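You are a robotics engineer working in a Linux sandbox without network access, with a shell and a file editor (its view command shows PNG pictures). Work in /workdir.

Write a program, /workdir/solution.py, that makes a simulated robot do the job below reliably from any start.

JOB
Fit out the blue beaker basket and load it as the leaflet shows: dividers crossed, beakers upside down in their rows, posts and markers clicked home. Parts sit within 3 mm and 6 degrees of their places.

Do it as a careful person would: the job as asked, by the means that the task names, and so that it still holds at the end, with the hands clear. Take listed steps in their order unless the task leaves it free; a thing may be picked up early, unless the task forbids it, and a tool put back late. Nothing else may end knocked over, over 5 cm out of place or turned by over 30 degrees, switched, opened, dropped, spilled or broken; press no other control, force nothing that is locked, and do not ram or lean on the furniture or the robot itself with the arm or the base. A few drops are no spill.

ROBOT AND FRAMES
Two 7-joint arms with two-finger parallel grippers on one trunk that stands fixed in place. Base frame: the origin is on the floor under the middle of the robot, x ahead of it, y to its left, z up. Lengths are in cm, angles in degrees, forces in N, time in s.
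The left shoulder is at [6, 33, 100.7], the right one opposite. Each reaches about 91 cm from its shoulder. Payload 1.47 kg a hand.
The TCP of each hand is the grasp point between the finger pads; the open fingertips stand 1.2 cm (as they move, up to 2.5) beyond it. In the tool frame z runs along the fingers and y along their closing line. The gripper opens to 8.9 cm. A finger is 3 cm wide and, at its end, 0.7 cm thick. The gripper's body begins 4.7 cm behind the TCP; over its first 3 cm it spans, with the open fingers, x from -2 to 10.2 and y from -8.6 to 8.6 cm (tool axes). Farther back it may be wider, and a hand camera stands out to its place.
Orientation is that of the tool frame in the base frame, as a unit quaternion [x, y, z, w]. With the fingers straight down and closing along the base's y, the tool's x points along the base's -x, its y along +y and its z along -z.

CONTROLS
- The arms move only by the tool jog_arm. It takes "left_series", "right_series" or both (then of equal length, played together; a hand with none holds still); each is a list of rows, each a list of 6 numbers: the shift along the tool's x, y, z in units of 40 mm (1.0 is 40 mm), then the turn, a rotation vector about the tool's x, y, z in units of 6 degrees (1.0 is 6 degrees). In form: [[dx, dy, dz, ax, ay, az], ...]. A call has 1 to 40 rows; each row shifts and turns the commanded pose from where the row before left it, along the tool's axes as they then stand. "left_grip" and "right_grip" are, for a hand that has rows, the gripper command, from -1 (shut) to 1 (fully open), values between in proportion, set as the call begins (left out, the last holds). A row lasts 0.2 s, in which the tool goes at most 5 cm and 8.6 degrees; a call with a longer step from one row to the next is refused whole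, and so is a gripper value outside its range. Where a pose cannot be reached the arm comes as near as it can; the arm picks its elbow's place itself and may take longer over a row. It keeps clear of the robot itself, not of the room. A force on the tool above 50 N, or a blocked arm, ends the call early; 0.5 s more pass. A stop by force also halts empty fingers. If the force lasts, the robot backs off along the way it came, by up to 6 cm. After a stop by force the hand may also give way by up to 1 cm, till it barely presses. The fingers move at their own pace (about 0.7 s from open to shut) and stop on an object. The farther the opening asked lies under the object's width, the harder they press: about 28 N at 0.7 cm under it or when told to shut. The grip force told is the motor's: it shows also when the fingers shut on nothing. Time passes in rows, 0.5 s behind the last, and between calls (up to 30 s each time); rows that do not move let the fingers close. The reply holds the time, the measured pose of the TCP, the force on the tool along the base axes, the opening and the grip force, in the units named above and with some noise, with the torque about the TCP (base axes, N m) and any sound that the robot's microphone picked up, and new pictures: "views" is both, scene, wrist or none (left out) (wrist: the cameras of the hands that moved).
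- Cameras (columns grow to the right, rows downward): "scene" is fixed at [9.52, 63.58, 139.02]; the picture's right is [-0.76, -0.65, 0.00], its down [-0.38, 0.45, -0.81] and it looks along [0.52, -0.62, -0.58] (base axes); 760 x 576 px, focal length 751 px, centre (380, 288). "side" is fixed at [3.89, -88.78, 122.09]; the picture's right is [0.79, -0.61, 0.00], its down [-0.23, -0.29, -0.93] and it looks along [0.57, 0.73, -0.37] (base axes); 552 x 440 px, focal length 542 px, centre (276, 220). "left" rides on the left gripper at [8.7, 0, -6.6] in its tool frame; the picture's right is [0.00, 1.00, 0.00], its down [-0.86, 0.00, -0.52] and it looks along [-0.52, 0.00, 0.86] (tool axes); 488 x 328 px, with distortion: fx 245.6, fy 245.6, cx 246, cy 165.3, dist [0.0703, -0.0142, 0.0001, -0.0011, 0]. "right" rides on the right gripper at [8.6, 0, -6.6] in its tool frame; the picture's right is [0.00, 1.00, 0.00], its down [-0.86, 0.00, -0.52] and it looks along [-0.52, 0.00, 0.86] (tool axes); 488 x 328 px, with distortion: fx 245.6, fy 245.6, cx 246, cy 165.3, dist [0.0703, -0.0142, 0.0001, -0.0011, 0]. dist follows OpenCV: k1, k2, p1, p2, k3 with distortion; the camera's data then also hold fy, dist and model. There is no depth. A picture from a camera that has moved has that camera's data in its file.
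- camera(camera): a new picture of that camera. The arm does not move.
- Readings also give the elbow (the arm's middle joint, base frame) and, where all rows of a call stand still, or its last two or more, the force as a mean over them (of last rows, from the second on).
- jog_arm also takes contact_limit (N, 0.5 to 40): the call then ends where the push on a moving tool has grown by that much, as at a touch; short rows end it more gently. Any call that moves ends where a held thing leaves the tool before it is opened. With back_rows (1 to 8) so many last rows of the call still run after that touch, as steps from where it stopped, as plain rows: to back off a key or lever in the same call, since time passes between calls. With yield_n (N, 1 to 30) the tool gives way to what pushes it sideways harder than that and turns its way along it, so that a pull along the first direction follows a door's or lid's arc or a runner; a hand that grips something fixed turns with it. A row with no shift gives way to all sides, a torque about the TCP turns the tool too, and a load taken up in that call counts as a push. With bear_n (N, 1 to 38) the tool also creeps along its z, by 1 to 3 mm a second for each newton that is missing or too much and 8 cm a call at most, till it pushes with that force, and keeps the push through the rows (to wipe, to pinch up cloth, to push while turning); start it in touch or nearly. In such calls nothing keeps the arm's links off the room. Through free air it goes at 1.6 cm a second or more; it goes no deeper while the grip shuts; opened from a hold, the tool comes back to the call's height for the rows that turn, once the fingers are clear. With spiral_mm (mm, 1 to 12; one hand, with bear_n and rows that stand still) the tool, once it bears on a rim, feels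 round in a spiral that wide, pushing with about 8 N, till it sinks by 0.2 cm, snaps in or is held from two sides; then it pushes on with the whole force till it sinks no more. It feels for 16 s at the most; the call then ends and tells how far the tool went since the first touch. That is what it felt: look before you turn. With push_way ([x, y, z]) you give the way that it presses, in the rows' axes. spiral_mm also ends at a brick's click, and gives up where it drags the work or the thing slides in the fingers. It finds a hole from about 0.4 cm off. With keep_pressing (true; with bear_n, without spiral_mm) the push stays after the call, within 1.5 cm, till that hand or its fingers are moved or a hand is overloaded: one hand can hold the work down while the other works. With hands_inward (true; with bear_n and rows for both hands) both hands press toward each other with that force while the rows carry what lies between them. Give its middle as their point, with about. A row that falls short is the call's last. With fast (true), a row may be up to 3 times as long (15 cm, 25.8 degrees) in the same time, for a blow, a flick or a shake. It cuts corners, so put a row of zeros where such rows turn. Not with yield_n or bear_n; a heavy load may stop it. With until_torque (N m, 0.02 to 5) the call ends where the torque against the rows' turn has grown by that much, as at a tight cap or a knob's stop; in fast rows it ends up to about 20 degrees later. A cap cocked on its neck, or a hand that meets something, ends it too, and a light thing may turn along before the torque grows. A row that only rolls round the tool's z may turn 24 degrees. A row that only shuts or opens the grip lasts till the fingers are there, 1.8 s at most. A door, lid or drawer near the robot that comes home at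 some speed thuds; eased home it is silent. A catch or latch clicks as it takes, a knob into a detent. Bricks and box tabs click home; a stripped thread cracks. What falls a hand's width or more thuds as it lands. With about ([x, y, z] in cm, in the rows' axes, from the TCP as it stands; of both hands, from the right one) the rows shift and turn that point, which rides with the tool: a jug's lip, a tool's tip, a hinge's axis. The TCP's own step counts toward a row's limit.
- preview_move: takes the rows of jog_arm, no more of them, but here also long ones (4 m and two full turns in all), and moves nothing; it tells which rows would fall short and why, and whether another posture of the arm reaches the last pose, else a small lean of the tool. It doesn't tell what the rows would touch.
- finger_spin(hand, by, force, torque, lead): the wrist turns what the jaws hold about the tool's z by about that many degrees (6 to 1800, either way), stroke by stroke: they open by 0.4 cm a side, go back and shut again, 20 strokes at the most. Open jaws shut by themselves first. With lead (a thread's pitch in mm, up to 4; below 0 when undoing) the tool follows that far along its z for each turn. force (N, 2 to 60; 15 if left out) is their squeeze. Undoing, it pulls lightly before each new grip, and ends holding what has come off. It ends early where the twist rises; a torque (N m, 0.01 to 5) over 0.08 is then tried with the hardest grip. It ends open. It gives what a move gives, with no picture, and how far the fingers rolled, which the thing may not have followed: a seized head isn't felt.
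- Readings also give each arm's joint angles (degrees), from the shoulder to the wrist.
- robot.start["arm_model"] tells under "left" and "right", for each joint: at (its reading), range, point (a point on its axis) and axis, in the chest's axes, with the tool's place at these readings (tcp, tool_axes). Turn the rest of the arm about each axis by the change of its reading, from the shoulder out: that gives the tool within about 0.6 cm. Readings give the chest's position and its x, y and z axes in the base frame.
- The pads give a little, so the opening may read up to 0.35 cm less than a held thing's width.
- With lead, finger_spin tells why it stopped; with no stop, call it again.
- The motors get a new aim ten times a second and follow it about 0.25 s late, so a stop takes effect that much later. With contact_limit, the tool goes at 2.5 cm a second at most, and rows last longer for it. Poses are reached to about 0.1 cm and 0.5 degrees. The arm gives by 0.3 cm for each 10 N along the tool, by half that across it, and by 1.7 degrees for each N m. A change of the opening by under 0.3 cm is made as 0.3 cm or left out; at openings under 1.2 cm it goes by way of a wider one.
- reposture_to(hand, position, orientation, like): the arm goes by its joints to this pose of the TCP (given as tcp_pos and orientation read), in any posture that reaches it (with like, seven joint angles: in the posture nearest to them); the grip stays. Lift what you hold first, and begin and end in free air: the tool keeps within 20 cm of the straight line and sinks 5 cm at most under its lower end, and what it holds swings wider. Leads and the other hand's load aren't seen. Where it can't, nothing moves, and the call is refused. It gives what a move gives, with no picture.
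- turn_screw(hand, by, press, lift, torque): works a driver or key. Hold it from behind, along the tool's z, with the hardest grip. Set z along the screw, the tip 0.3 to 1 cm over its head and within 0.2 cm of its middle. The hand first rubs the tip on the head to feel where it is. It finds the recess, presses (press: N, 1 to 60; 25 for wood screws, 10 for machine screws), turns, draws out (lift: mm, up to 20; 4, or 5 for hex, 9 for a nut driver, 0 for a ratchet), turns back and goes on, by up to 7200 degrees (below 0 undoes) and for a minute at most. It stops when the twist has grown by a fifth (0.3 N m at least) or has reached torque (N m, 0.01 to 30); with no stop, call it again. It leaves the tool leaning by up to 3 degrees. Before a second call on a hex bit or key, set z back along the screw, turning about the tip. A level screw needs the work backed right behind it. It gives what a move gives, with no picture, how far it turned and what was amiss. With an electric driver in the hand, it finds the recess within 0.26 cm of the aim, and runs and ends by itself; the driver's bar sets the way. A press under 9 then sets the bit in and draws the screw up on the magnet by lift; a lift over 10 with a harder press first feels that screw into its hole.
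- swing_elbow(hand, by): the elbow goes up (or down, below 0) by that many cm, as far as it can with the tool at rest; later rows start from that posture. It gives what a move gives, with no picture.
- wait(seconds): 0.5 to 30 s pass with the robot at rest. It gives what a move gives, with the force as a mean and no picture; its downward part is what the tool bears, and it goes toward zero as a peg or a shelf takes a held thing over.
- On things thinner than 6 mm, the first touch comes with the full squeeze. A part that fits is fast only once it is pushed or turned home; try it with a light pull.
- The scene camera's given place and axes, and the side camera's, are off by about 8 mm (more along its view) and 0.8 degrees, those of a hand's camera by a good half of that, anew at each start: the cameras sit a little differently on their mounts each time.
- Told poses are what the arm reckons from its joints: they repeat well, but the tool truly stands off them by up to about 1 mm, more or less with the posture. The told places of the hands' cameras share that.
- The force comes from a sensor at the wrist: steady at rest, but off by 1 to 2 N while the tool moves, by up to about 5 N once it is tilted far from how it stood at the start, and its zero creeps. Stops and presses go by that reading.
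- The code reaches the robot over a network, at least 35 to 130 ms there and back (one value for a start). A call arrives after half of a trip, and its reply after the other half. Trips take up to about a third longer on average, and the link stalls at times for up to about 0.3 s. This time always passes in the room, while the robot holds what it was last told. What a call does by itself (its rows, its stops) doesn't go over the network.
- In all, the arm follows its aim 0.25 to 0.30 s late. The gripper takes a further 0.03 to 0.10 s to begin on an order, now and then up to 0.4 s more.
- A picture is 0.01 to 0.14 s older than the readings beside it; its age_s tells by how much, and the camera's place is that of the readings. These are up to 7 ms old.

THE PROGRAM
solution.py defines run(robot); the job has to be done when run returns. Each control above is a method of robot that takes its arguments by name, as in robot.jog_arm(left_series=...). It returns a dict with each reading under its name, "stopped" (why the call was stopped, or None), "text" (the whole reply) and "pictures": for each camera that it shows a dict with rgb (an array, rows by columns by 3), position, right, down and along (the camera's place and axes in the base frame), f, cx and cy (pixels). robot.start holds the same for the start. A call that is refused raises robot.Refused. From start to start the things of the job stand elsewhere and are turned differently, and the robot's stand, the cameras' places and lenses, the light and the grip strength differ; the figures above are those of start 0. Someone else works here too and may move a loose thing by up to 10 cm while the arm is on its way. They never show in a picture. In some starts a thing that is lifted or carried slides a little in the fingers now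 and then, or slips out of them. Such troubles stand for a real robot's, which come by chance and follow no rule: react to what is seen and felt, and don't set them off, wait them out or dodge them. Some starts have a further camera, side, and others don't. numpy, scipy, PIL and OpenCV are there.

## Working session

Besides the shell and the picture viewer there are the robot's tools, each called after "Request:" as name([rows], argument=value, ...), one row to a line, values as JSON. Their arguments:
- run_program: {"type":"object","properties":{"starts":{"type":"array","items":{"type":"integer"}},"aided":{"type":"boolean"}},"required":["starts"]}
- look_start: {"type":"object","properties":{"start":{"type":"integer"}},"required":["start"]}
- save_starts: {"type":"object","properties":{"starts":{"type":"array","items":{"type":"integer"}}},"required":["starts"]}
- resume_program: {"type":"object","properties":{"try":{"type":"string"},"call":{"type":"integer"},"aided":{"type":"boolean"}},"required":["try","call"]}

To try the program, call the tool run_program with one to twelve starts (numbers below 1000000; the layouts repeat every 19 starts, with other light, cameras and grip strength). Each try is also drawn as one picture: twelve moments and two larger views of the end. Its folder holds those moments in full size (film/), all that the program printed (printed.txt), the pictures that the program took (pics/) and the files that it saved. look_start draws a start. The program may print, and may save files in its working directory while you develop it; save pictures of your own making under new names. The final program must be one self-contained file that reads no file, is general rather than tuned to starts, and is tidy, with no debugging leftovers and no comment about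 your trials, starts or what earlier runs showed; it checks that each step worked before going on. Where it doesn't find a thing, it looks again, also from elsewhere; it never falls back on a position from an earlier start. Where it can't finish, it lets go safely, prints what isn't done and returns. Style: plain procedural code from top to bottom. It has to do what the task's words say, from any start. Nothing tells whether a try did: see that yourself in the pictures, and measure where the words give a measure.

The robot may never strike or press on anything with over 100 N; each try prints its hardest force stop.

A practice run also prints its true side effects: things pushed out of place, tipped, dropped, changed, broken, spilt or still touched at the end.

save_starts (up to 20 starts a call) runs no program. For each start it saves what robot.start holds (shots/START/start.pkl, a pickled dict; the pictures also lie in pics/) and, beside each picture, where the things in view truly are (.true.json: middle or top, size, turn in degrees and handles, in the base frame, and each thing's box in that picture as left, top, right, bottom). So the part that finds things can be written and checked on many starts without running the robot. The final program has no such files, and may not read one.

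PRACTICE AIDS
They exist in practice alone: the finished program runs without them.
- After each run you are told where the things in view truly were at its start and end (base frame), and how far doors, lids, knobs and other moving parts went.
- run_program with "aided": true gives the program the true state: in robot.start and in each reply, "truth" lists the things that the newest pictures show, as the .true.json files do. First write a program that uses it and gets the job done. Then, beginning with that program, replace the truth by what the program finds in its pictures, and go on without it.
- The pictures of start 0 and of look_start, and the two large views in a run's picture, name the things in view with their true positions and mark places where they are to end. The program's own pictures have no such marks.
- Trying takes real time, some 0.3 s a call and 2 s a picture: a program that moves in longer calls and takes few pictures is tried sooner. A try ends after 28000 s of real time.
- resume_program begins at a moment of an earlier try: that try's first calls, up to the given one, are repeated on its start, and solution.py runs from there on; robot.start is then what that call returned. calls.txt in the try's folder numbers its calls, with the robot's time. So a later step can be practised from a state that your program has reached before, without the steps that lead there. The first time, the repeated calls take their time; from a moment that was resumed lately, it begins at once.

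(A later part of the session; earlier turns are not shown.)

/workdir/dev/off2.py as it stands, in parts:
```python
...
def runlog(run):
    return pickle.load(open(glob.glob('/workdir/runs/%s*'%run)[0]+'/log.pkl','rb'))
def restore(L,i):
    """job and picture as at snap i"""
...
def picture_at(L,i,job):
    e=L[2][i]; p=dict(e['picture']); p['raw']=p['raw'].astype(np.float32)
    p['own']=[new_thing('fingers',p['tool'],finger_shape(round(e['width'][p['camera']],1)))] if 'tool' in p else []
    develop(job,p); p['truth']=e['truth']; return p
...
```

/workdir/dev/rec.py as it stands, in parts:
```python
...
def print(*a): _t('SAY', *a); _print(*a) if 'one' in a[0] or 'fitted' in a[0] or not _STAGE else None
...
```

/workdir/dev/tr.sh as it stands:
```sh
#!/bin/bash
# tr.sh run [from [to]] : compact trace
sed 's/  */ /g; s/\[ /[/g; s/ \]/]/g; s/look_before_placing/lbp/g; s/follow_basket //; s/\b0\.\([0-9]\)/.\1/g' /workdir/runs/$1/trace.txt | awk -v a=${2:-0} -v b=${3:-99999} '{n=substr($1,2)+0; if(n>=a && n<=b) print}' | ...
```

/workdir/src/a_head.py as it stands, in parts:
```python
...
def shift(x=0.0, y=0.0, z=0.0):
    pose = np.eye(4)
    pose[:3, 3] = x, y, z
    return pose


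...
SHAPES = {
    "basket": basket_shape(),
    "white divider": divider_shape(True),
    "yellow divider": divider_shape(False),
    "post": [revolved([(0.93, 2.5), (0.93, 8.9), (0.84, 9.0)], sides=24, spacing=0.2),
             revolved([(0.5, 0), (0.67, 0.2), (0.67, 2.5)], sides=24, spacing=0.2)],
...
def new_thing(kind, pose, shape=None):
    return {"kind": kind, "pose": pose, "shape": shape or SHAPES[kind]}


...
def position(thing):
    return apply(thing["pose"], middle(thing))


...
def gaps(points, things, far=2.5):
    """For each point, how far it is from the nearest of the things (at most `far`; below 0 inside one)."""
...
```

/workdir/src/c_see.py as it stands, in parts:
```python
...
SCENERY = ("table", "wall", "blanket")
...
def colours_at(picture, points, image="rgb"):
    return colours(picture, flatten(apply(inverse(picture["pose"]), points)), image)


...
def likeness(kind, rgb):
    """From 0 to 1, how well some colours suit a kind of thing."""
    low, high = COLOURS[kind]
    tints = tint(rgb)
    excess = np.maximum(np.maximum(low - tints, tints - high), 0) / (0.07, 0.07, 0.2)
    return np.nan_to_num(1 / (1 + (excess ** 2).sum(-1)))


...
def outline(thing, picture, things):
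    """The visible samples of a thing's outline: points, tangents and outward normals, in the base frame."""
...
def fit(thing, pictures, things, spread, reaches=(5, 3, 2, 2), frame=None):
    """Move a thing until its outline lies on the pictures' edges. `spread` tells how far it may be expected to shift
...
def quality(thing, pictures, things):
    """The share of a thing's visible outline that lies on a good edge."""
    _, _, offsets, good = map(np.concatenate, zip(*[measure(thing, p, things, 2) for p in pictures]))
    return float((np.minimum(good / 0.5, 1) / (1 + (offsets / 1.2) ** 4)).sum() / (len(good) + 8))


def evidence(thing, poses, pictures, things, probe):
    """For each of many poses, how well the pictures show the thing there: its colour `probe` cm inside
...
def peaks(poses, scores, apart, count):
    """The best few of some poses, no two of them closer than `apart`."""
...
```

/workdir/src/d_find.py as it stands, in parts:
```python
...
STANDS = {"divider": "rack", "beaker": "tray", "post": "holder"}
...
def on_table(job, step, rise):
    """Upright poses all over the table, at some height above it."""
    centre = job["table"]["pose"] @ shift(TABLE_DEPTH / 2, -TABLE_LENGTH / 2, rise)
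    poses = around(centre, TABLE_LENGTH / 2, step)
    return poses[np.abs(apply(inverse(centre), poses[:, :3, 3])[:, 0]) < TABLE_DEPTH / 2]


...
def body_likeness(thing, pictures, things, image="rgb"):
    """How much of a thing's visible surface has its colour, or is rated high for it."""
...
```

```bash
cd /workdir; dev/tr.sh 042_start184 | head -60; echo ...; dev/tr.sh 042_start184 | grep -n -i "post" | head -80
```

```text
[26 48s] pics survey [0, 1, 2, 3, 4, 5]
[26 48s] calibrate [52.08 10.02 74.] .05 mismatch 1.3
[43 73s] pics survey [6, 7, 8, 9, 10]
[43 73s] upright red beaker 3 [48.4 48.1 74.4] [66.8 31. 74.5] [57.6 39.5 74.4]
[43 73s] upright white beaker 3 [57.6 48.1 74.4] [48.4 31. 74.5] [66.8 48.1 74.4]
[43 73s] upright steel beaker 3 [57.6 31. 74.5] [66.8 39.6 74.4] [48.4 39.5 74.4]
[43 73s] upright post 4 [37.3 37.9 74.6] [35.9 46.1 74.6] [36.6 42. 74.6] [69.4 -9.7 74.6]
[43 73s] upright yellow divider 2 [42.1 -24. 74.7] [50.1 -24.8 74.6]
[43 73s] upright white divider 2 [46.1 -24.4 74.7] [38.1 -23.6 74.7]
[43 73s] upright orange marker 1 [33.2 14.4 74.1]
[43 73s] upright green marker 1 [40.9 29.1 74.7]
[43 73s] fit settle orange marker q .75 [-0. -0. -0. 0. 0. -.03] 
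[43 73s] settled [33.17 14.41 75.16] [0. 0. 1.] 
[43 73s] fit settle green marker q .86 [0. -0. .01 0. 0. .23] 
[43 73s] settled [40.94 29.06 75.77] [0. 0. 1.] 
[43 73s] WORK white divider 1
[43 73s] TAKE white divider right tilt 0->0 yaw -96->-90 w .3 cost 1.1(.0) from [38.1 -23.6 77.4] to [56.1 10. 74.5]
[51 113s] pic 11 right take
[51 113s] fit take white divider q .92 [-0. -.02 0. 0. 0. -.05] T [-.06 -.06 .14] tilt 0/0
[53 119s] grip r .29 25.5
[59 126s] pic 12 right lbp
[59 126s] fit basket q .89 [-.02 -.02 0. 0. 0. -.14] T [-.08 0. -0.] tilt 0/0
[62 127s] pic 13 left lbp
[62 127s] fit measure_in_hand white divider q .91 [-.07 -.03 -.05 -.03 -.14 -.18] T [-.03 0. .14] tilt 0/0
[63 129s] glide lead r 4 err [.11 -.04 -.08] F [-.3 .4 -.2] w .29
[64 131s] glide lead r 4 err [.13 -.03 -.11] F [0. .2 -.5] w .29
[65 132s] glide lead r 4 err [.07 -.01 -.17] F [-.1 0. -.4] w .29
[66 134s] glide lead r 4 err [.15 -.07 -.09] F [-.6 -1.7 -.2] w .31
[67 135s] glide lead r 4 err [.09 0. -.1] F [-.4 .4 -.2] w .29
[68 138s] glide lead r 7 err [.09 0. -.1] F [-.2 .2 -.2] w .29
[69 140s] glide lead r 5 STOP err [.1 .01 .61] F [-.3 0. .3] w .29
[69 140s] SEAT True off [.11 .1 .11] F [-.3 0. .3] []
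[71 142s] done put None
[71 142s] WORK white divider 1
[71 142s] TAKE white divider right tilt 0->0 yaw -96->-90 w .3 cost 1.1(.0) from [46.1 -24.4 77.4] to [48.1 10. 74.5]
[80 150s] pic 14 right take
[80 150s] fit take white divider q .92 [-.03 -.06 0. 0. 0. -.18] T [-.03 -.12 .13] tilt 0/0
[82 156s] grip r .29 24.9
[88 163s] pic 15 right lbp
[88 163s] fit basket q .87 [.08 .12 0. 0. 0. -.01] T [0. -.08 -0.] tilt 0/0
[91 164s] pic 16 left lbp
[91 164s] fit measure_in_hand white divider q .77 [-.18 -0. -.04 -.13 .06 -.16] T [0. .06 .01] tilt 0/0
[92 165s] glide lead r 4 err [.08 -.12 .01] F [.1 .1 -.2] w .29
[93 168s] glide lead r 4 err [.11 -.08 -.06] F [0. .1 -.6] w .29
[94 169s] glide lead r 4 err [.07 -.15 -.06] F [0. .4 -.3] w .29
[95 170s] glide lead r 4 err [.11 -.03 .03] F [.1 2.3 .6] w .29
[96 172s] glide lead r 4 err [.04 -.16 -.04] F [-.7 .3 -.3] w .31
[97 174s] glide lead r 7 err [.07 -.1 -.04] F [-.3 .3 -.4] w .31
[98 177s] glide lead r 5 STOP err [.05 -.08 .55] F [-.1 .5 .6] w .29
[98 177s] SEAT True off [.03 -.18 .05] F [-.1 .5 .6] []
[100 179s] done put None
[100 179s] WORK yellow divider 1
[100 179s] TAKE yellow divider right tilt 0->0 yaw -96->0 w .3 cost .7(.0) from [50.1 -24.8 77.3] to [52.1 6.1 74.5]
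[111 198s] pic 17 right take
[111 198s] fit take yellow divider q .89 [.01 .12 0. 0. 0. -.29] T [.03 .04 .02] tilt 0/0
[113 204s] grip r .29 24.7
[119 211s] pic 18 right lbp
[119 211s] fit basket q .88 [-.01 -.27 0. 0. 0. .3] T [-.11 -.05 -0.] tilt 0/0
[122 212s] pic 19 left lbp
[122 212s] fit measure_in_hand yellow divider q .91 [.05 .04 .1 0. -.24 .02] T [-.03 .03 .14] tilt 0/0
...
7:[43 73s] upright post 4 [37.3 37.9 74.6] [35.9 46.1 74.6] [36.6 42. 74.6] [69.4 -9.7 74.6]
239:[351 536s] WORK post 1
240:[351 536s] TAKE post left tilt 30->30 yaw -80->-90 w 1.9 cost 2.7(.0) from [37.3 37.9 79.1] to [65.4 -3.2 76.]
242:[357 542s] fit take post q .78 [.01 -.11 0. 0. 0. -0.] 
245:[359 547s] SAY post: the fingers met something
246:[359 547s] FORGET recover post [37.3 37.7 79.1]
251:[388 604s] known post q .66 b .71 [36. 46.2 79.1] T [-.03 .09 .01] tilt 0/0
252:[388 604s] known post q .68 b .69 [36.6 42. 79.1] 
253:[388 604s] known post q .21 b .77 [69.4 -9.4 79.1] 
254:[388 604s] FORGET check_known post [69.4 -9.7 79.1]
266:[388 604s] upright post 2
267:[388 604s] fallen post pics [55, 56, 57, 51, 52, 53, 54] near [69.4 -9.7 79.1] 22
272:[403 642s] fallen post pics [58, 59, 60, 61, 51, 52, 53] near [63.5 -7.5 80.1] 11.0
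277:[403 642s] fallen post pics [55, 56, 57, 51, 52, 53, 54] near [69.4 -9.7 79.1] 22
282:[420 692s] fallen post pics [62, 63, 64, 65, 51, 52] near [67.3 -8.8 80.5] 11.0
287:[440 724s] known post q .64 b .67 [36. 46.2 79.1] T [-.02 .08 .01] tilt 0/0
288:[440 724s] known post q .60 b .61 [36.6 42. 79.1] 
300:[440 724s] upright post 1 [35.3 50.3 74.6]
302:[440 724s] WORK post 2
303:[440 724s] SAY post: out of reach
304:[440 724s] FORGET recover post [64.4 -9.3 78.2]
309:[469 782s] known post q .49 b .82 [37.1 42.3 79.1] 
321:[469 782s] upright post 1
322:[469 782s] fallen post pics [75, 76, 77, 78, 71, 72, 73, 74] near [64.4 -9.3 78.2] 22
328:[488 835s] fallen post pics [79, 80, 81, 82, 78, 72] near [63.9 -10.8 75.4] 11.0
333:[488 835s] fit rest_on_table post q .00 [-0. -0. -0. 0. 0. -0.] 
334:[488 835s] WORK post 5
335:[488 835s] TAKE post left tilt 30->30 yaw -60->-90 w 1.9 cost 3.0(.0) from [35.3 50.3 79.1] to [65.4 -3.3 76.]
337:[496 858s] fit take post q .64 [-.01 -.17 0. 0. 0. -0.] T [.02 -.13 -.02] tilt 0/0
341:[506 874s] fit measure_in_hand post q .48 [-.01 -.02 -.1 -.2 .18 -0.] T [.09 -0. -.01] tilt 0/0
342:[506 874s] fit measure_in_hand post q .30 [-.26 -.03 -.17 -.18 .43 -.09] T [.09 -1.65 -1.63] tilt 0/39
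348:[513 882s] fit measure_in_hand post q .49 [-.01 -.02 -0. -.15 .11 -0.] T [0. -.05 -.06] tilt 0/0
349:[513 882s] fit measure_in_hand post q .33 [-.12 .01 -.4 .01 .3 -.03] T [.04 -1.26 -1.45] tilt 0/45
356:[523 896s] fit measure_in_hand post q .59 [-.04 0. .09 .03 .05 -0.] T [-.03 .01 .01] tilt 0/0
367:[535 919s] WORK post 1
368:[535 919s] SAY post: out of reach
369:[535 919s] FORGET recover post [62.7 -10.1 76.6]
374:[568 992s] known post q .47 b .76 [37.2 42. 79.1] 
386:[568 992s] upright post 1
387:[568 992s] fallen post pics [92, 93, 94, 95, 88, 89, 90, 91] near [62.7 -10.1 76.6] 22
392:[587 1040s] fallen post pics [96, 97, 98, 99, 95, 89] near [61.3 -8.1 77.8] 11.0
397:[587 1040s] fit rest_on_table post q .57 [-.03 .49 0. 0. 0. -3.39] 
398:[587 1040s] WORK post 4
407:[607 1083s] WORK post 5
408:[607 1083s] TAKE post left tilt 0->0 yaw 120->90 w 1.9 cost .4(.0) from [36. 46.2 79.1] to [65.3 23.1 76.]
410:[613 1091s] fit take post q .75 [-.02 .03 0. 0. 0. 0.] T [-.04 .11 .01] tilt 0/0
414:[621 1104s] fit measure_in_hand post q .42 [-.01 -0. -.08 0. .15 -0.] T [.05 .08 -.05] tilt 1/0
415:[621 1104s] fit measure_in_hand post q .25 [.1 -.01 .11 .02 -.03 -.06] 
421:[626 1109s] fit measure_in_hand post q .47 [-0. -0. -.02 .01 .11 -0.] T [.03 .09 -.14] tilt 0/0
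422:[626 1109s] fit measure_in_hand post q .27 [.16 -.02 .16 .01 .06 -.08] 
429:[634 1119s] fit measure_in_hand post q .47 [.11 -.01 -.39 -.01 -.98 -0.] T [.01 .25 -.49] tilt 0/1
430:[634 1119s] fit measure_in_hand post q .36 [-.03 -0. -.18 .01 .63 -0.] 
458:[667 1171s] WORK post 1
467:[684 1196s] WORK post 2
468:[684 1196s] SAY post: out of reach
469:[684 1196s] FORGET recover post [62.1 -8.8 77.3]
475:[716 1264s] known post q .42 b .59 [36.9 41.5 79.1] 
476:[716 1264s] FORGET check_known post [37.2 42. 79.1]
487:[716 1264s] upright post 2
488:[716 1264s] fallen post pics [116, 117, 118, 119, 112, 113, 114, 115] near [37.2 42. 79.1] 22
493:[727 1296s] fallen post pics [120, 121, 122, 114] near [44.9 46.7 76.5] 11.0
509:[745 1322s] upright post 2
510:[745 1322s] fallen post pics [116, 117, 118, 119, 112, 113, 114, 115, 123, 124, 125, 126, 127] near [37.2 42. 79.1] 200
515:[762 1373s] fallen post pics [128, 129, 130, 131, 119, 113] near [62.8 -10.2 75.5] 11.0
520:[762 1373s] fallen post pics [116, 117, 118, 119, 112, 113, 114, 115, 123, 124, 125, 126, 127] near [37.2 42. 79.1] 200
526:[777 1414s] fallen post pics [132, 133, 134, 135, 119, 112, 113] near [70.9 -11.3 77.6] 11.0
531:[777 1414s] WORK post 5
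532:[777 1414s] SAY post: out of reach
533:[777 1414s] FORGET recover post [61.9 -9.7 75.4]
541:[807 1472s] known post q .41 b .91 [67.6 -11.1 77.9] 
550:[807 1472s] upright post 1
551:[807 1472s] fallen post pics [140, 141, 142, 143, 136, 137, 138, 139] near [61.9 -9.7 75.4] 22
556:[826 1520s] fallen post pics [144, 145, 146, 147, 143, 137] near [63.7 -9.8 77.6] 11.0
561:[826 1520s] WORK post 8
562:[826 1520s] SAY post: out of reach
563:[826 1520s] FORGET recover post [67.6 -11.1 77.9]
571:[856 1584s] known post q .51 b .94 [63.9 -9.9 77.5] 
580:[856 1584s] upright post 1
581:[856 1584s] fallen post pics [152, 153, 154, 155, 148, 149, 150, 151] near [67.6 -11.1 77.9] 22
587:[873 1630s] fallen post pics [156, 157, 158, 159, 155, 149] near [61.1 -9.3 75.3] 11.0
```

```bash
cd /workdir; cat dev/sn.py; python dev/sn.py 3 1.0 042_start184:0,1,2,6,7,8,9,10,5
```

```text
import sys,pickle,glob,cv2,numpy as np
# sn.py run "[idx]" cols scale
out=[]
for a in sys.argv[3:]:
    run,idx=a.split(':'); d=glob.glob('/workdir/runs/%s*'%run)[0]
    s,l,sn=pickle.load(open(d+'/log.pkl','rb'))
    for i in eval('['+idx+']'):
        im=cv2.resize(sn[i]['picture']['raw'][::-1,::-1,::-1],(int(488*float(sys.argv[2])),int(328*float(sys.argv[2]))),interpolation=cv2.INTER_CUBIC)
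        cv2.putText(im,'%s %d c%d'%(run[9:],i,sn[i]['n']),(4,14),0,.45,(0,255,255),1); out.append(im)
c=int(sys.argv[1])
while len(out)%c: out.append(np.zeros_like(out[0]))
cv2.imwrite('/workdir/v/a.png',np.vstack([np.hstack(out[k:k+c]) for k in range(0,len(out),c)]))
```

View /workdir/v/a.png

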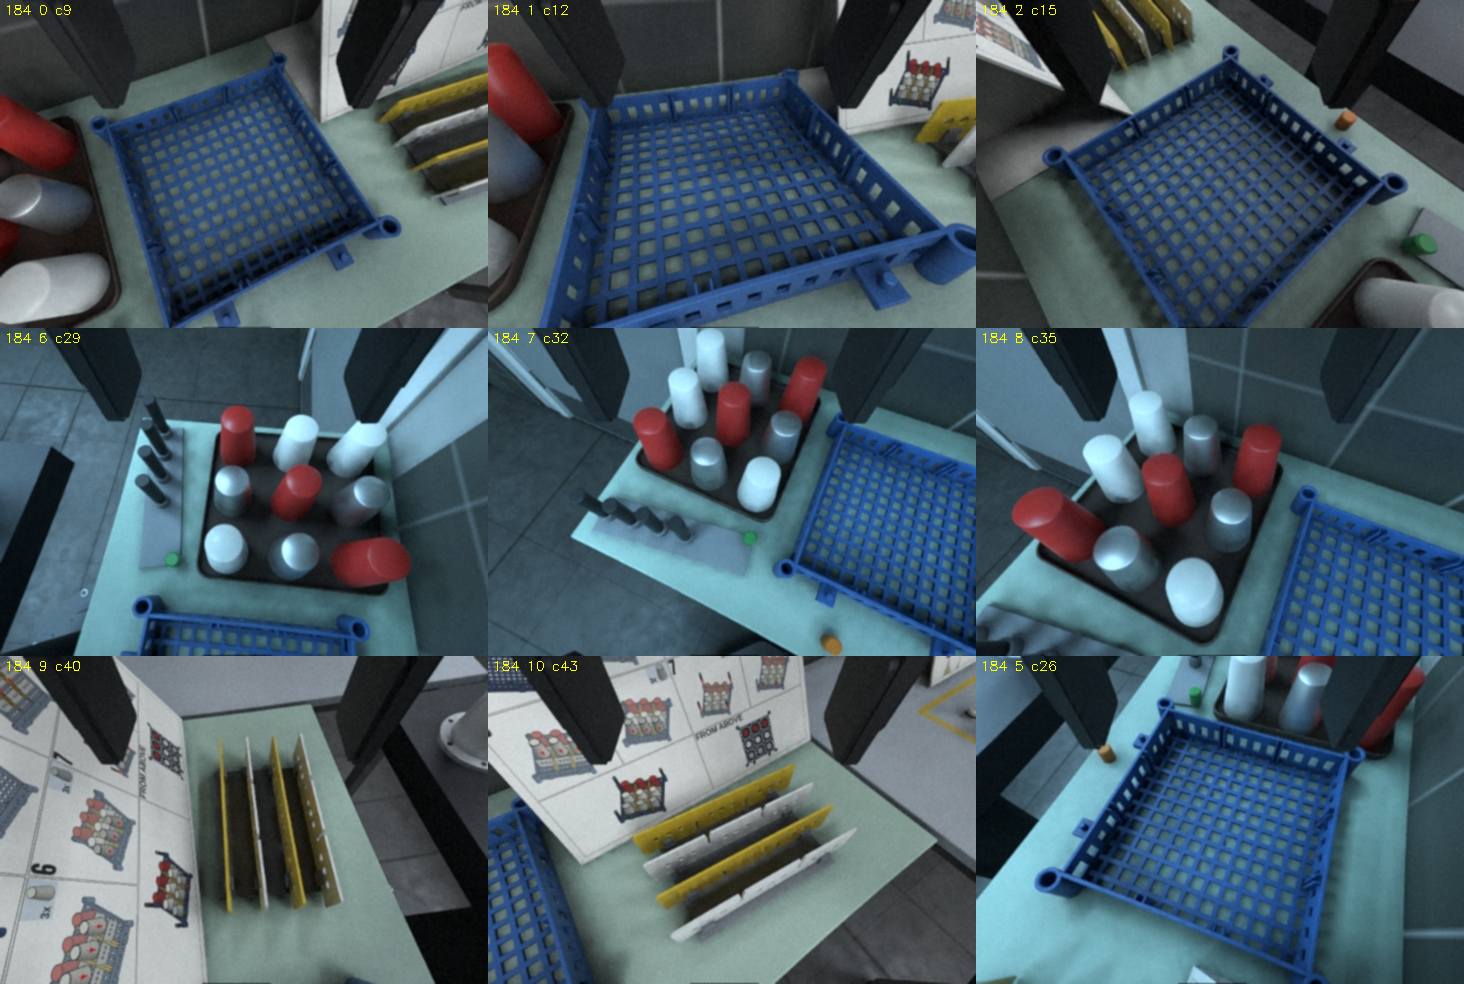

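```bash
cd /workdir; dev/tr.sh 042_start184 351 388 | head -50; python dev/sn.py 3 1.0 042_start184:50,55,56,57,58,59,60,61,62; cp v/a.png v/b.png; python dev/sn.py 3 1.0 042_start184:0,1,2,6,7,8,9,10,5
```

```text
[351 536s] pic 49 left finish
[351 536s] fit basket q .83 [-.01 -.03 0. 0. 0. -.09] T [-.05 0. -0.] tilt 0/0
[351 536s] fit finish steel beaker q .78 [.01 -.01 0. 0. 0. 0.] T [.01 .01 -0.] tilt 180/180
[351 536s] done put None
[351 536s] WORK post 1
[351 536s] TAKE post left tilt 30->30 yaw -80->-90 w 1.9 cost 2.7(.0) from [37.3 37.9 79.1] to [65.4 -3.2 76.]
[357 542s] pic 50 left take
[357 542s] fit take post q .78 [.01 -.11 0. 0. 0. -0.] 
[358 546s] glide take l 4 STOP err [-0. -.04 .63] F [.1 -.3 .1] w 3.24
[359 547s] TROUBLE take the fingers met something
[359 547s] SAY post: the fingers met something
[359 547s] FORGET recover post [37.3 37.7 79.1]
[377 581s] pics look_again [51, 52, 53, 54]
[377 581s] fit basket q .59 [-.03 -.05 0. 0. 0. -.05] T [-.08 -.04 -0.] tilt 0/0
[377 581s] fit basket q .60 [-0. -0. 0. 0. 0. -0.] T [-.08 -.04 -0.] tilt 0/0
[388 604s] pics look_around [55, 56, 57]
[388 604s] known post q .66 b .71 [36. 46.2 79.1] T [-.03 .09 .01] tilt 0/0
[388 604s] known post q .68 b .69 [36.6 42. 79.1] 
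[388 604s] known post q .21 b .77 [69.4 -9.4 79.1] 
[388 604s] FORGET check_known post [69.4 -9.7 79.1]
[388 604s] known orange marker q .79 b .84 [33.2 14.4 75.1] 
[388 604s] known green marker q .92 b .99 [41. 29.1 75.7] 
[388 604s] known red beaker q .89 b .96 [60.2 2. 79.3] T [0. -.03 -.03] tilt 180/180
[388 604s] known red beaker q .78 b .91 [60.3 9.9 79.3] T [-.05 -.06 -.03] tilt 180/180
[388 604s] known red beaker q .89 b .96 [60.2 18.1 79.3] T [-.03 -.01 -.04] tilt 180/180
[388 604s] known white beaker q .86 b .88 [52.2 1.8 78.8] T [-.1 -.02 -.03] tilt 180/180
[388 604s] known white beaker q .80 b .84 [52.2 9.9 78.8] T [-0. -.03 -.04] tilt 180/180
[388 604s] known white beaker q .84 b .84 [52.1 17.9 78.8] T [.01 .03 -.04] tilt 180/180
[388 604s] known steel beaker q .84 b .84 [44.2 1.8 78.3] T [.06 .01 .01] tilt 180/180
[388 604s] known steel beaker q .85 b .81 [44.2 9.8 78.3] T [-0. .04 -.01] tilt 180/180
[388 604s] known steel beaker q .87 b .84 [44. 17.9 78.3] T [-0. .02 -.01] tilt 180/180
[388 604s] upright post 2
[388 604s] fallen post pics [55, 56, 57, 51, 52, 53, 54] near [69.4 -9.7 79.1] 22
[388 604s] .46 [63.5 -7.5 80.1] [.67 -.48 -.57] 
[388 604s] .40 [63.3 -7.6 80.] [-.67 .42 .61] 
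[388 604s] .38 [66.1 -9.3 78.4] [-.74 .54 .41] 
```

View /workdir/v/b.png

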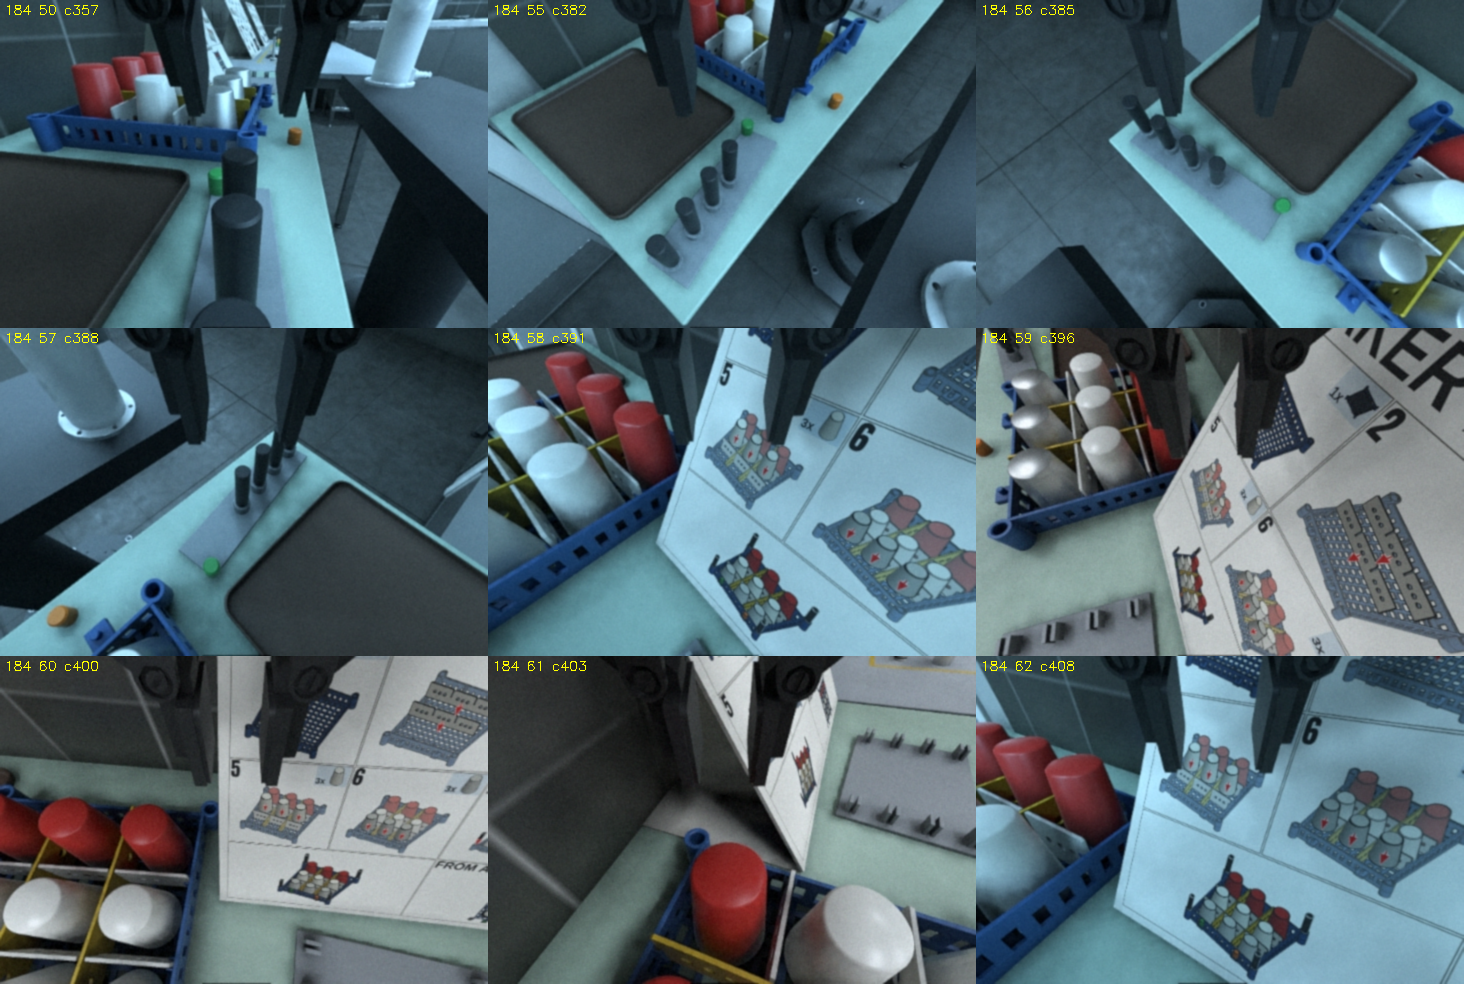

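```bash
cd /workdir; cat src/b_move.py
```

```text
# ---------------------------------------------------------------- moving the arms

def note(job, reply):
    """Keep a reply's readings and whatever was heard, and let held things follow the hands."""
    job["readings"].update(reply)
    job["heard"] += " " + str(reply.get("heard", ""))
    for hand, thing in job["held"].items():
        if thing is not None:
            thing["pose"] = tool(job, hand) @ thing["in hand"]
    return reply


def tool(job, hand):
    pose = shift(*job["readings"][hand + "_tcp_pos"])
    pose[:3, :3] = Rotation.from_quat(job["readings"][hand + "_orientation"]).as_matrix()
    return pose


def opening(job, hand):
    return job["readings"][hand + "_width"]


def force(job, hand):
    return np.array(job["readings"][hand + "_ft_force"])


def rows_through(start, poses, step, angle):
    """Rows for jog_arm that lead straight from pose to pose."""
    rows = []
    for goal in poses:
        way = as_step(inverse(start) @ goal)
        count = max(1, int(np.ceil(max(np.linalg.norm(way[:3]) / step, np.linalg.norm(way[3:]) / angle))))
        for k in range(count):
            along = Rotation.from_rotvec(-way[3:] * k / count, degrees=True).apply(way[:3] / count)
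            rows.append(np.r_[along / 4, way[3:] / count / 6].tolist())
        start = goal
    return rows


def jog(job, hand, rows, **options):
    return note(job, job["robot"].jog_arm(**{hand + "_series": rows}, **options))


def glide(job, hand, poses, step=3.0, **options):
    """Lead the tool through some poses. Tells why it stopped short, or None."""
    rows = rows_through(job["aim"][hand], poses, step, 7.0)
    stopped = None
    while rows and not stopped:
        reply = jog(job, hand, rows[:40], **options)
        stopped = reply["stopped"] or ("fell short" if "short" in reply["text"] else None)
        rows = rows[40:]
    job["aim"][hand] = poses[-1]
    miss = as_step(inverse(poses[-1]) @ tool(job, hand))
    off_aim = np.linalg.norm(miss[:3]) > 0.3 or np.linalg.norm(miss[3:]) > 1.2
    if stopped or (off_aim and np.linalg.norm(force(job, hand)) < 4):
        job["aim"][hand] = tool(job, hand)
    return stopped


def set_fingers(job, hand, width):
    jog(job, hand, [[0.0] * 6], **{hand + "_grip": float(np.clip(2 * width / FULL_OPEN - 1, -1, 1))})
    return opening(job, hand)


def in_reach(job, hand, poses):
    """Whether the arm, from its present posture, can follow a path."""
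    rows = rows_through(job["aim"][hand], poses, 60.0, 60.0)
    try:
        return "fall short" not in job["robot"].preview_move(**{hand + "_series": rows})["text"]
    except job["robot"].Refused:
        return False


def arm_strain(job, hand, poses):
    """For each pose: how much the arm could still stretch, how far it is from being folded up, the wrist's
    bearing from the shoulder, and the hand's roll from the stop where its camera faces the shoulder."""
    poses = np.asarray(poses)
    axis = poses[:, :3, 2]
    arm = poses[:, :3, 3] - HAND_LENGTH * axis - job["shoulder"][hand]
    along = (arm * axis).sum(1)
    across = np.linalg.norm(arm - along[:, None] * axis, axis=1)
    span = np.hypot(across - WRIST_LINK, along)
    bearing = np.degrees(np.arctan2(arm[:, 1], arm[:, 0]))
    roll = (np.degrees(np.arctan2(-poses[:, 0, 1], poses[:, 1, 1])) - bearing) % 360
    return STRETCH - span, np.minimum(span - 15, np.hypot(arm[:, 0], arm[:, 1]) - 14), bearing, roll


def arm_cost(job, hand, poses):
    """A penalty for poses near the limits of the arm; infinite beyond them."""
    stretch, fold, _, roll = arm_strain(job, hand, poses)
    to_stop = np.minimum(roll, 360 - roll)
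    to_other_arm = np.linalg.norm(np.asarray(poses)[:, :2, 3] - job["shoulder"][other(hand)][:2], axis=1)
    cost = (0.15 * np.maximum(3 - stretch, 0) ** 2 + 0.02 * np.maximum(8 - fold, 0) ** 2
            + 0.004 * np.maximum(25 - to_stop, 0) ** 2 + 0.05 * np.maximum(27 - to_other_arm, 0) ** 2)
    return np.where((stretch < 0.3) | (fold < 0) | (to_stop < 7), np.inf, cost)


def present_roll(job, hand):
    wrist = job["readings"][hand + "_joint angles"][6]
    guess = 180 + wrist if hand == "left" else 180 - wrist
    roll = arm_strain(job, hand, [job["aim"][hand]])[3][0]
    return roll + 360 * round((guess - roll) / 360)


def keep_over_table(job, hand, path):
    """Draw a path in from the table's front edge, so that what the hand carries would stay on it if it fell."""
    thing, inward = job["held"][hand], job["table"]["pose"][:3, 0]
    insets = (apply_each(path @ thing["in hand"], middle(thing)[None])[:, 0] - job["table"]["pose"][:3, 3]) @ inward
    wanted = min(3.6 + HEIGHT[thing["kind"]] / 2, insets[[0, -1]].max() + 3)
    path[1:-1, :3, 3] += np.outer(np.maximum(wanted - insets, 0), inward)[1:-1]


def keep_within_reach(job, hand, path):
    """Draw a path in toward the shoulder wherever the arm is too short for it."""
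    stretch, _, bearing, _ = arm_strain(job, hand, path)
    outward = np.c_[np.cos(np.radians(bearing)), np.sin(np.radians(bearing))]
    path[:, :2, 3] -= np.where(stretch < 0.1, 0.6 - 1.3 * stretch, 0)[:, None] * outward


def slope_is_clear(low, high, points, things):
    """Whether a body has room on the way between two poses, or at least as much as at the lower one."""
    if np.allclose(low[:2, 3], high[:2, 3]):
        return True
    steps = np.outer(np.linspace(0, 1, 9), np.r_[high[:3, 3] - low[:3, 3], 0, 0, 0])
    room = clearances(nudge(steps) @ low, points, things)
    return room.min() > min(room[0] - 0.05, 1.0)


def routes(job, hand, start, goal, points, things, floor):
    """Ways up, across and down that keep the hand's points clear of the things, the lowest above `floor` and the
    straightest first. The hand rolls the way round that its wrist allows. Each is told by its poses across."""
    _, _, bearing, roll = arm_strain(job, hand, [start, goal])
    spin = roll[1] - present_roll(job, hand) + bearing[1] - bearing[0]
    tilts = [turn("z", -heading(pose)) @ shift(*-pose[:3, 3]) @ pose for pose in (start, goal)]
    tilt = as_step(inverse(tilts[0]) @ tilts[1])
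    distance = np.linalg.norm(goal[:2, 3] - start[:2, 3])
    count = int(max(distance / 16, abs(spin) / 50, np.linalg.norm(tilt) / 50)) + 1
    shares = np.linspace(0, 1, 9)
    timings = {0: shares, 2: 1 - (1 - shares) ** 2, 2.1: shares ** 2}
    bow = np.minimum(1, 4 * np.minimum(shares, 1 - shares))
    carrying = job["held"][hand] is not None
    choices = itertools.product(np.arange(0, 24, 1.0), (0, 5, -5, 10, 18), timings)
    for rise, back, timing in sorted(choices, key=lambda o: o[0] + (1.0 if carrying else 0.5) * abs(o[1]) + o[2]):
        ends = np.array([start[:3, 3], goal[:3, 3]])
        ends[:, 2] = np.maximum(ends[:, 2], floor + rise)
        across = nudge(np.outer(timings[timing], (0, 0, 0, 0, 0, spin))) @ turn("z", heading(start)) @ tilts[0]
        across = across @ nudge(np.outer(timings[timing], tilt))
        across[:, :3, 3] = ends[0] + shares[:, None] * (ends[1] - ends[0]) - np.outer(bow, (back, 0, 0))
        if carrying and distance > 5:
            keep_over_table(job, hand, across)
        keep_within_reach(job, hand, across)
        legs = np.array([as_step(step) for step in inverse(across[:-1]) @ across[1:]])
        between = across[:-1, None] @ nudge(legs[:, None] * np.arange(count)[:, None] / count)
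        path = np.r_[between.reshape(-1, 4, 4), across[-1:]]
        stretch, fold = arm_strain(job, hand, path)[:2]
        beyond_reach = min(stretch.min(), fold.min()) < min(0, stretch[0], fold[0])
        if beyond_reach or clearances(path, points[::12], things).min() < 0.2:
            continue
        room, along = clearances(path, points, things), np.linspace(0, 4, len(path))
        wanted = np.minimum(1.3, np.minimum(room[0] + along, room[-1] + along[::-1]) - 0.05)
        higher = clearances(raised(path[[0, -1]], 1.5), points, things)
        if (room < wanted).any() or (room[[0, -1]] <= np.clip(higher - 0.6, 0.2, 1.2)).any():
            continue
        if slope_is_clear(start, across[0], points, things) and slope_is_clear(goal, across[-1], points, things):
            plain = not back and not timing and distance < 5 and abs(spin) < 25 and np.linalg.norm(tilt) < 25
            yield list(across[::8 if plain else 1])


def load_points(job, hand):
    """The hand's points, with those of what it holds."""
    points = hand_skin(round(opening(job, hand), 1))
    thing = job["held"][hand]
    if thing is not None:
        points = np.r_[points, apply(thing["in hand"], part_skin(thing["kind"]))]
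    return points


def obstacles(job, hand):
    """What a hand has to keep clear of."""
    return without(job["things"], job["held"][hand]) + [hand_at(tool(job, other(hand)), opening(job, other(hand)))]


def way_out(job, hand, pose, points, things):
    """Where the hand is close to something, a pose with more room a short straight way off, best of all upward."""
    room = clearances([pose], points, things)[0]
    if room > 1.3:
        return pose
    angles = np.arange(12) * np.pi / 6
    ways = unit(np.array([(0, 0, 1)] + [(np.cos(angle), np.sin(angle), up) for up in (1, 0) for angle in angles]))
    poses = nudge(np.c_[ways, 0 * ways][:, None] * np.arange(1, 7)[:, None]) @ pose
    rooms = clearances(poses.reshape(-1, 4, 4), points, things, 1.5).reshape(len(ways), -1)
    stretch = arm_strain(job, hand, poses.reshape(-1, 4, 4))[0].reshape(rooms.shape)
    usable = np.minimum.accumulate((rooms > room - 0.05) & (stretch > 0.2), 1)
    rooms = np.maximum.accumulate(np.where(usable, rooms, room), 1)
    best = (rooms.sum(1) + ways[:, 2]).argmax()
    return poses[best, rooms[best].argmax()] if rooms[best].max() > room + 0.2 else pose


def follow(job, hand, legs):
    """Go along the legs of a way through free air. Tells what went wrong, or None."""
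    for leg in legs:
        stopped = glide(job, hand, leg)
        if stopped or np.linalg.norm(force(job, hand)) > 15:
            return stopped or "the hand met something"
    return None


def travel(job, hand, goal):
    """Take the hand to a pose by a clear way: above everything if it is empty, and low if it carries something,
    except for a divider, which can slide far down in the fingers. Tells what went wrong, or None."""
    start, points, things = job["aim"][hand], load_points(job, hand), obstacles(job, hand)
    far = np.linalg.norm(goal[:3, 3] - start[:3, 3]) > 3
    first, last = (way_out(job, hand, pose, points, things) if far else pose for pose in (start, goal))
    floors = [min(first[2, 3], last[2, 3])]
    if job["held"][hand] is None:
        hanging = max(pose[2, 3] - apply(pose, points)[:, 2].min() for pose in (start, goal))
        floors.insert(0, max(floors[0], job["level"] + TALLEST + hanging))
    elif job["held"][hand]["kind"] in DIVIDERS:
        floors.insert(0, max(first[2, 3], last[2, 3]))
    for floor in floors:
        for across in itertools.islice(routes(job, hand, first, last, points, things, floor), 0, 9, 3):
            if in_reach(job, hand, [first, *across, last, goal]):
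                legs = zip(([first], across[:1], across[1:], [last], [goal]),
                           (start, first, across[0], across[-1], last))
                return follow(job, hand, [leg for leg, before in legs if not np.allclose(leg[-1], before, atol=0.01)])
    return NO_WAY


def park_pose(job, hand, roll):
    side = 1 if hand == "left" else -1
    place = job["shoulder"][hand] + (27, 14 * side, 4)
    return shift(*place) @ pointing(np.degrees(np.arctan2(14 * side, 27)) + roll, 0)


def strayed(job, hand):
    """Whether an arm has left its plain posture, elbow up."""
    return abs(job["readings"][hand + "_joint angles"][2]) > 40


def park(job, hand, roll=None):
    """Draw a hand back to its own side. If its arm has strayed or is to have another roll, put that right."""
    present = float(np.clip(present_roll(job, hand), 35, 325))
    goal = park_pose(job, hand, present)
    stuck = np.linalg.norm(goal[:3, 3] - tool(job, hand)[:3, 3]) > 3 and travel(job, hand, goal)
    if not stuck and (roll or strayed(job, hand)):
        roll = roll or present
        goal = park_pose(job, hand, roll)
        like = [-27, -35, 0, 135, 0, 80, roll - 180 if hand == "left" else 180 - roll]
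        try:
            note(job, job["robot"].reposture_to(hand=hand, position=goal[:3, 3].tolist(), like=like,
                                                orientation=Rotation.from_matrix(goal[:3, :3]).as_quat().tolist()))
            job["aim"][hand] = tool(job, hand)
        except job["robot"].Refused:
            pass


def other(hand):
    return HANDS[1 - HANDS.index(hand)]


def go_and_face(job, hand, point, distance, yaw, pitch=0.0):
    """Aim the hand's camera at a point from about that direction. Tells whether it got there."""
    poses, costs = [], []
    for d_yaw, d_pitch, scale in itertools.product(range(-60, 61, 15), range(-20, 31, 10), (1.0, 0.85, 1.2)):
        pose = pointing(yaw + d_yaw, pitch + d_pitch)
        camera = pose @ job["mount"][hand]
        sight = camera[:3, 2] - 0.08 * camera[:3, 1]
        poses.append(shift(*(np.asarray(point) - scale * distance * sight - camera[:3, 3])) @ pose)
        costs.append((d_yaw / 30) ** 2 + (d_pitch / 15) ** 2 + 4 * abs(scale - 1))
    costs = costs + arm_cost(job, hand, poses)
    order = [k for k in np.argsort(costs) if np.isfinite(costs[k])]
    points = load_points(job, hand)
    clear = (k for k in order if clearances([poses[k]], points, obstacles(job, hand))[0] > 2.0)
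    return any(travel(job, hand, poses[k]) is None for k in itertools.islice(clear, 6))
```

```bash
cd /workdir; cat dev/off.py | head -20; cat > dev/z1.py <<'E'
exec(open('dev/off2.py').read())
L=runlog('042_start184')
job,_=restore(L,58)
pics=[picture_at(L,i,job) for i in (55,56,57,51,52,53,54)]
print([(t['kind'],position(t).round(1)) for t in job['things'] if t['kind'] in('post','holder')])
for xy in ((37.3,37.8),(35.3,50.3)):
    t=new_thing('post',shift(*xy,74.6),SHAPES['post'][:1])
    m=fit(t,pics,job['things'],(1,1,.05,0,0,0))
    print(xy,t['pose'][:3,3],m,body_likeness(t,pics,job['things']),[round(quality(t,[p],job['things']),2) for p in pics],[len(outline(t,p,job['things'])[0]) for p in pics], evidence(t,t['pose'][None],pics,job['things'],.375))
model=new_thing('post',None,SHAPES['post'][:1])
poses=on_table(job,.5,.6)
high = poses[:, :3, 3] + (0, 0, 0.8 * 9)
suits = np.array([likeness('post', colours_at(picture, high)) for picture in pics])
solids = [thing for thing in job["things"] if thing["kind"] not in SCENERY + tuple(STANDS.values())]
poses = poses[(suits.max(0) > 0.7) & (gaps(poses[:, :3, 3] + (0, 0, 0.8), solids) > 0.5)]
sc=evidence(model,poses,pics,job['things'],.375)
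for p in peaks(poses,sc,2.0,10): print(p[:3,3], evidence(model,p[None],pics,job['things'],.375))
print('survey')
job,_=restore(L,11)
pics=[picture_at(L,i,job) for i in range(11)]
for t in [t for t in job['things'] if t['kind']=='post']+[new_thing('post',shift(35.3,50.3,74.6))]:
    t=dict(t); t['shape']=SHAPES['post'][:1]; ot=[x for x in job['things'] if x['kind']!='post' or np.linalg.norm(x['pose'][:3,3]-t['pose'][:3,3])>1]
    m=fit(t,pics,ot,(1,1,.05,0,0,0))
    print(t['pose'][:3,3],m,body_likeness(t,pics,ot),[round(quality(t,[p],ot),2) for p in pics],[len(outline(t,p,ot)[0]) for p in pics])
E
python dev/z1.py
```

```text
import sys,glob,pickle,time,os
os.chdir('/workdir')
for f in sorted(x[:-3] for x in os.listdir('src') if x.endswith('.py')): exec(compile(open(f'src/{f}.py').read(),f'src/{f}.py','exec'))
np.set_printoptions(suppress=True,linewidth=200,precision=2)
RUNS=sorted(glob.glob('runs/00[56]_*'))
def load(d):
    s,l=pickle.load(open(d+'/log.pkl','rb'))
    job={'readings':dict(s),'things':[],'held':{h:None for h in HANDS},'balance':{},'heard':'','start':s}
    job['mount']={h:inverse(tool(job,h))@told_pose(s['pictures'][h]) for h in HANDS}
    job['shoulder']={h:np.array(s["chest position"]) + s["arm_model"][h]["point"][1] for h in HANDS}
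    job['first']=[new_picture(job,c,p) for c,p in s['pictures'].items()]
    pics=[]
    for n,k,r in l:
        job['readings'].update(r)
        for c,p in (r.get('pictures') or {}).items():
            pics.append(new_picture(job,c,p)); pics[-1]['truth']=r.get('truth')
    return job,pics,s['truth']
def true_things(truth):
    out=[]
    for t in truth:
[('post', array([36. , 46.2, 79.1])), ('post', array([36.6, 42. , 79.1])), ('holder', array([45.3, 25.8, 75.2]))]
(37.3, 37.8) [37.26 37.86 74.59] 0.6729524075680913 0.6661766376779168 [0.74, 0.79, 0.58, 0.38, 0.0, 0.29, 0.22] [88, 88, 88, 14, 0, 31, 25] [0.47]
(35.3, 50.3) [35.32 50.34 74.6 ] 0.7894154191194809 0.7489259828547408 [0.88, 0.62, 0.0, 0.0, 0.0, 0.0, 0.0] [88, 79, 0, 0, 0, 0, 0] [0.55]
[35.17 50.45 74.6 ] [0.55]
[37.67 37.95 74.6 ] [0.47]
[ 72.67 -11.05  74.6 ] [0.46]
[73.67  3.45 74.6 ] [0.39]
[71.67 -9.05 74.6 ] [0.38]
[ 72.67 -13.55  74.6 ] [0.38]
[74.17  6.45 74.6 ] [0.37]
[37.67 40.95 74.6 ] [0.36]
[64.17 53.95 74.6 ] [0.35]
[62.67 -7.55 74.6 ] [0.35]
survey
[37.26 37.85 74.59] 0.7920202546295151 0.7374896869700841 [0.0, 0.0, 0.0, 0.0, 0.0, 0.0, 0.65, 0.87, 0.0, 0.0, 0.0] [0, 0, 0, 0, 0, 0, 88, 88, 0, 0, 0]
[35.93 46.09 74.61] 0.6847185142337716 0.7177842823862955 [0.0, 0.0, 0.0, 0.0, 0.0, 0.0, 0.51, 0.81, 0.48, 0.0, 0.0] [0, 0, 0, 0, 0, 0, 88, 83, 20, 0, 0]
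[36.59 41.98 74.59] 0.6555372972821051 0.7044396832237361 [0.0, 0.0, 0.0, 0.0, 0.0, 0.0, 0.57, 0.8, 0.01, 0.0, 0.0] [0, 0, 0, 0, 0, 0, 88, 88, 18, 0, 0]
[69.36 -9.62 74.58] 0.3857960318409866 0.9702829924381428 [0.37, 0.56, 0.12, 0.0, 0.03, 0.0, 0.0, 0.0, 0.0, 0.0, 0.0] [62, 49, 46, 0, 1, 0, 0, 0, 0, 0, 0]
[35.3  50.33 74.6 ] 0.5328498729413349 0.672664325537215 [0.0, 0.0, 0.0, 0.0, 0.0, 0.0, 0.51, 0.5, 0.0, 0.0, 0.0] [0, 0, 0, 0, 0, 0, 72, 75, 0, 0, 0]
```

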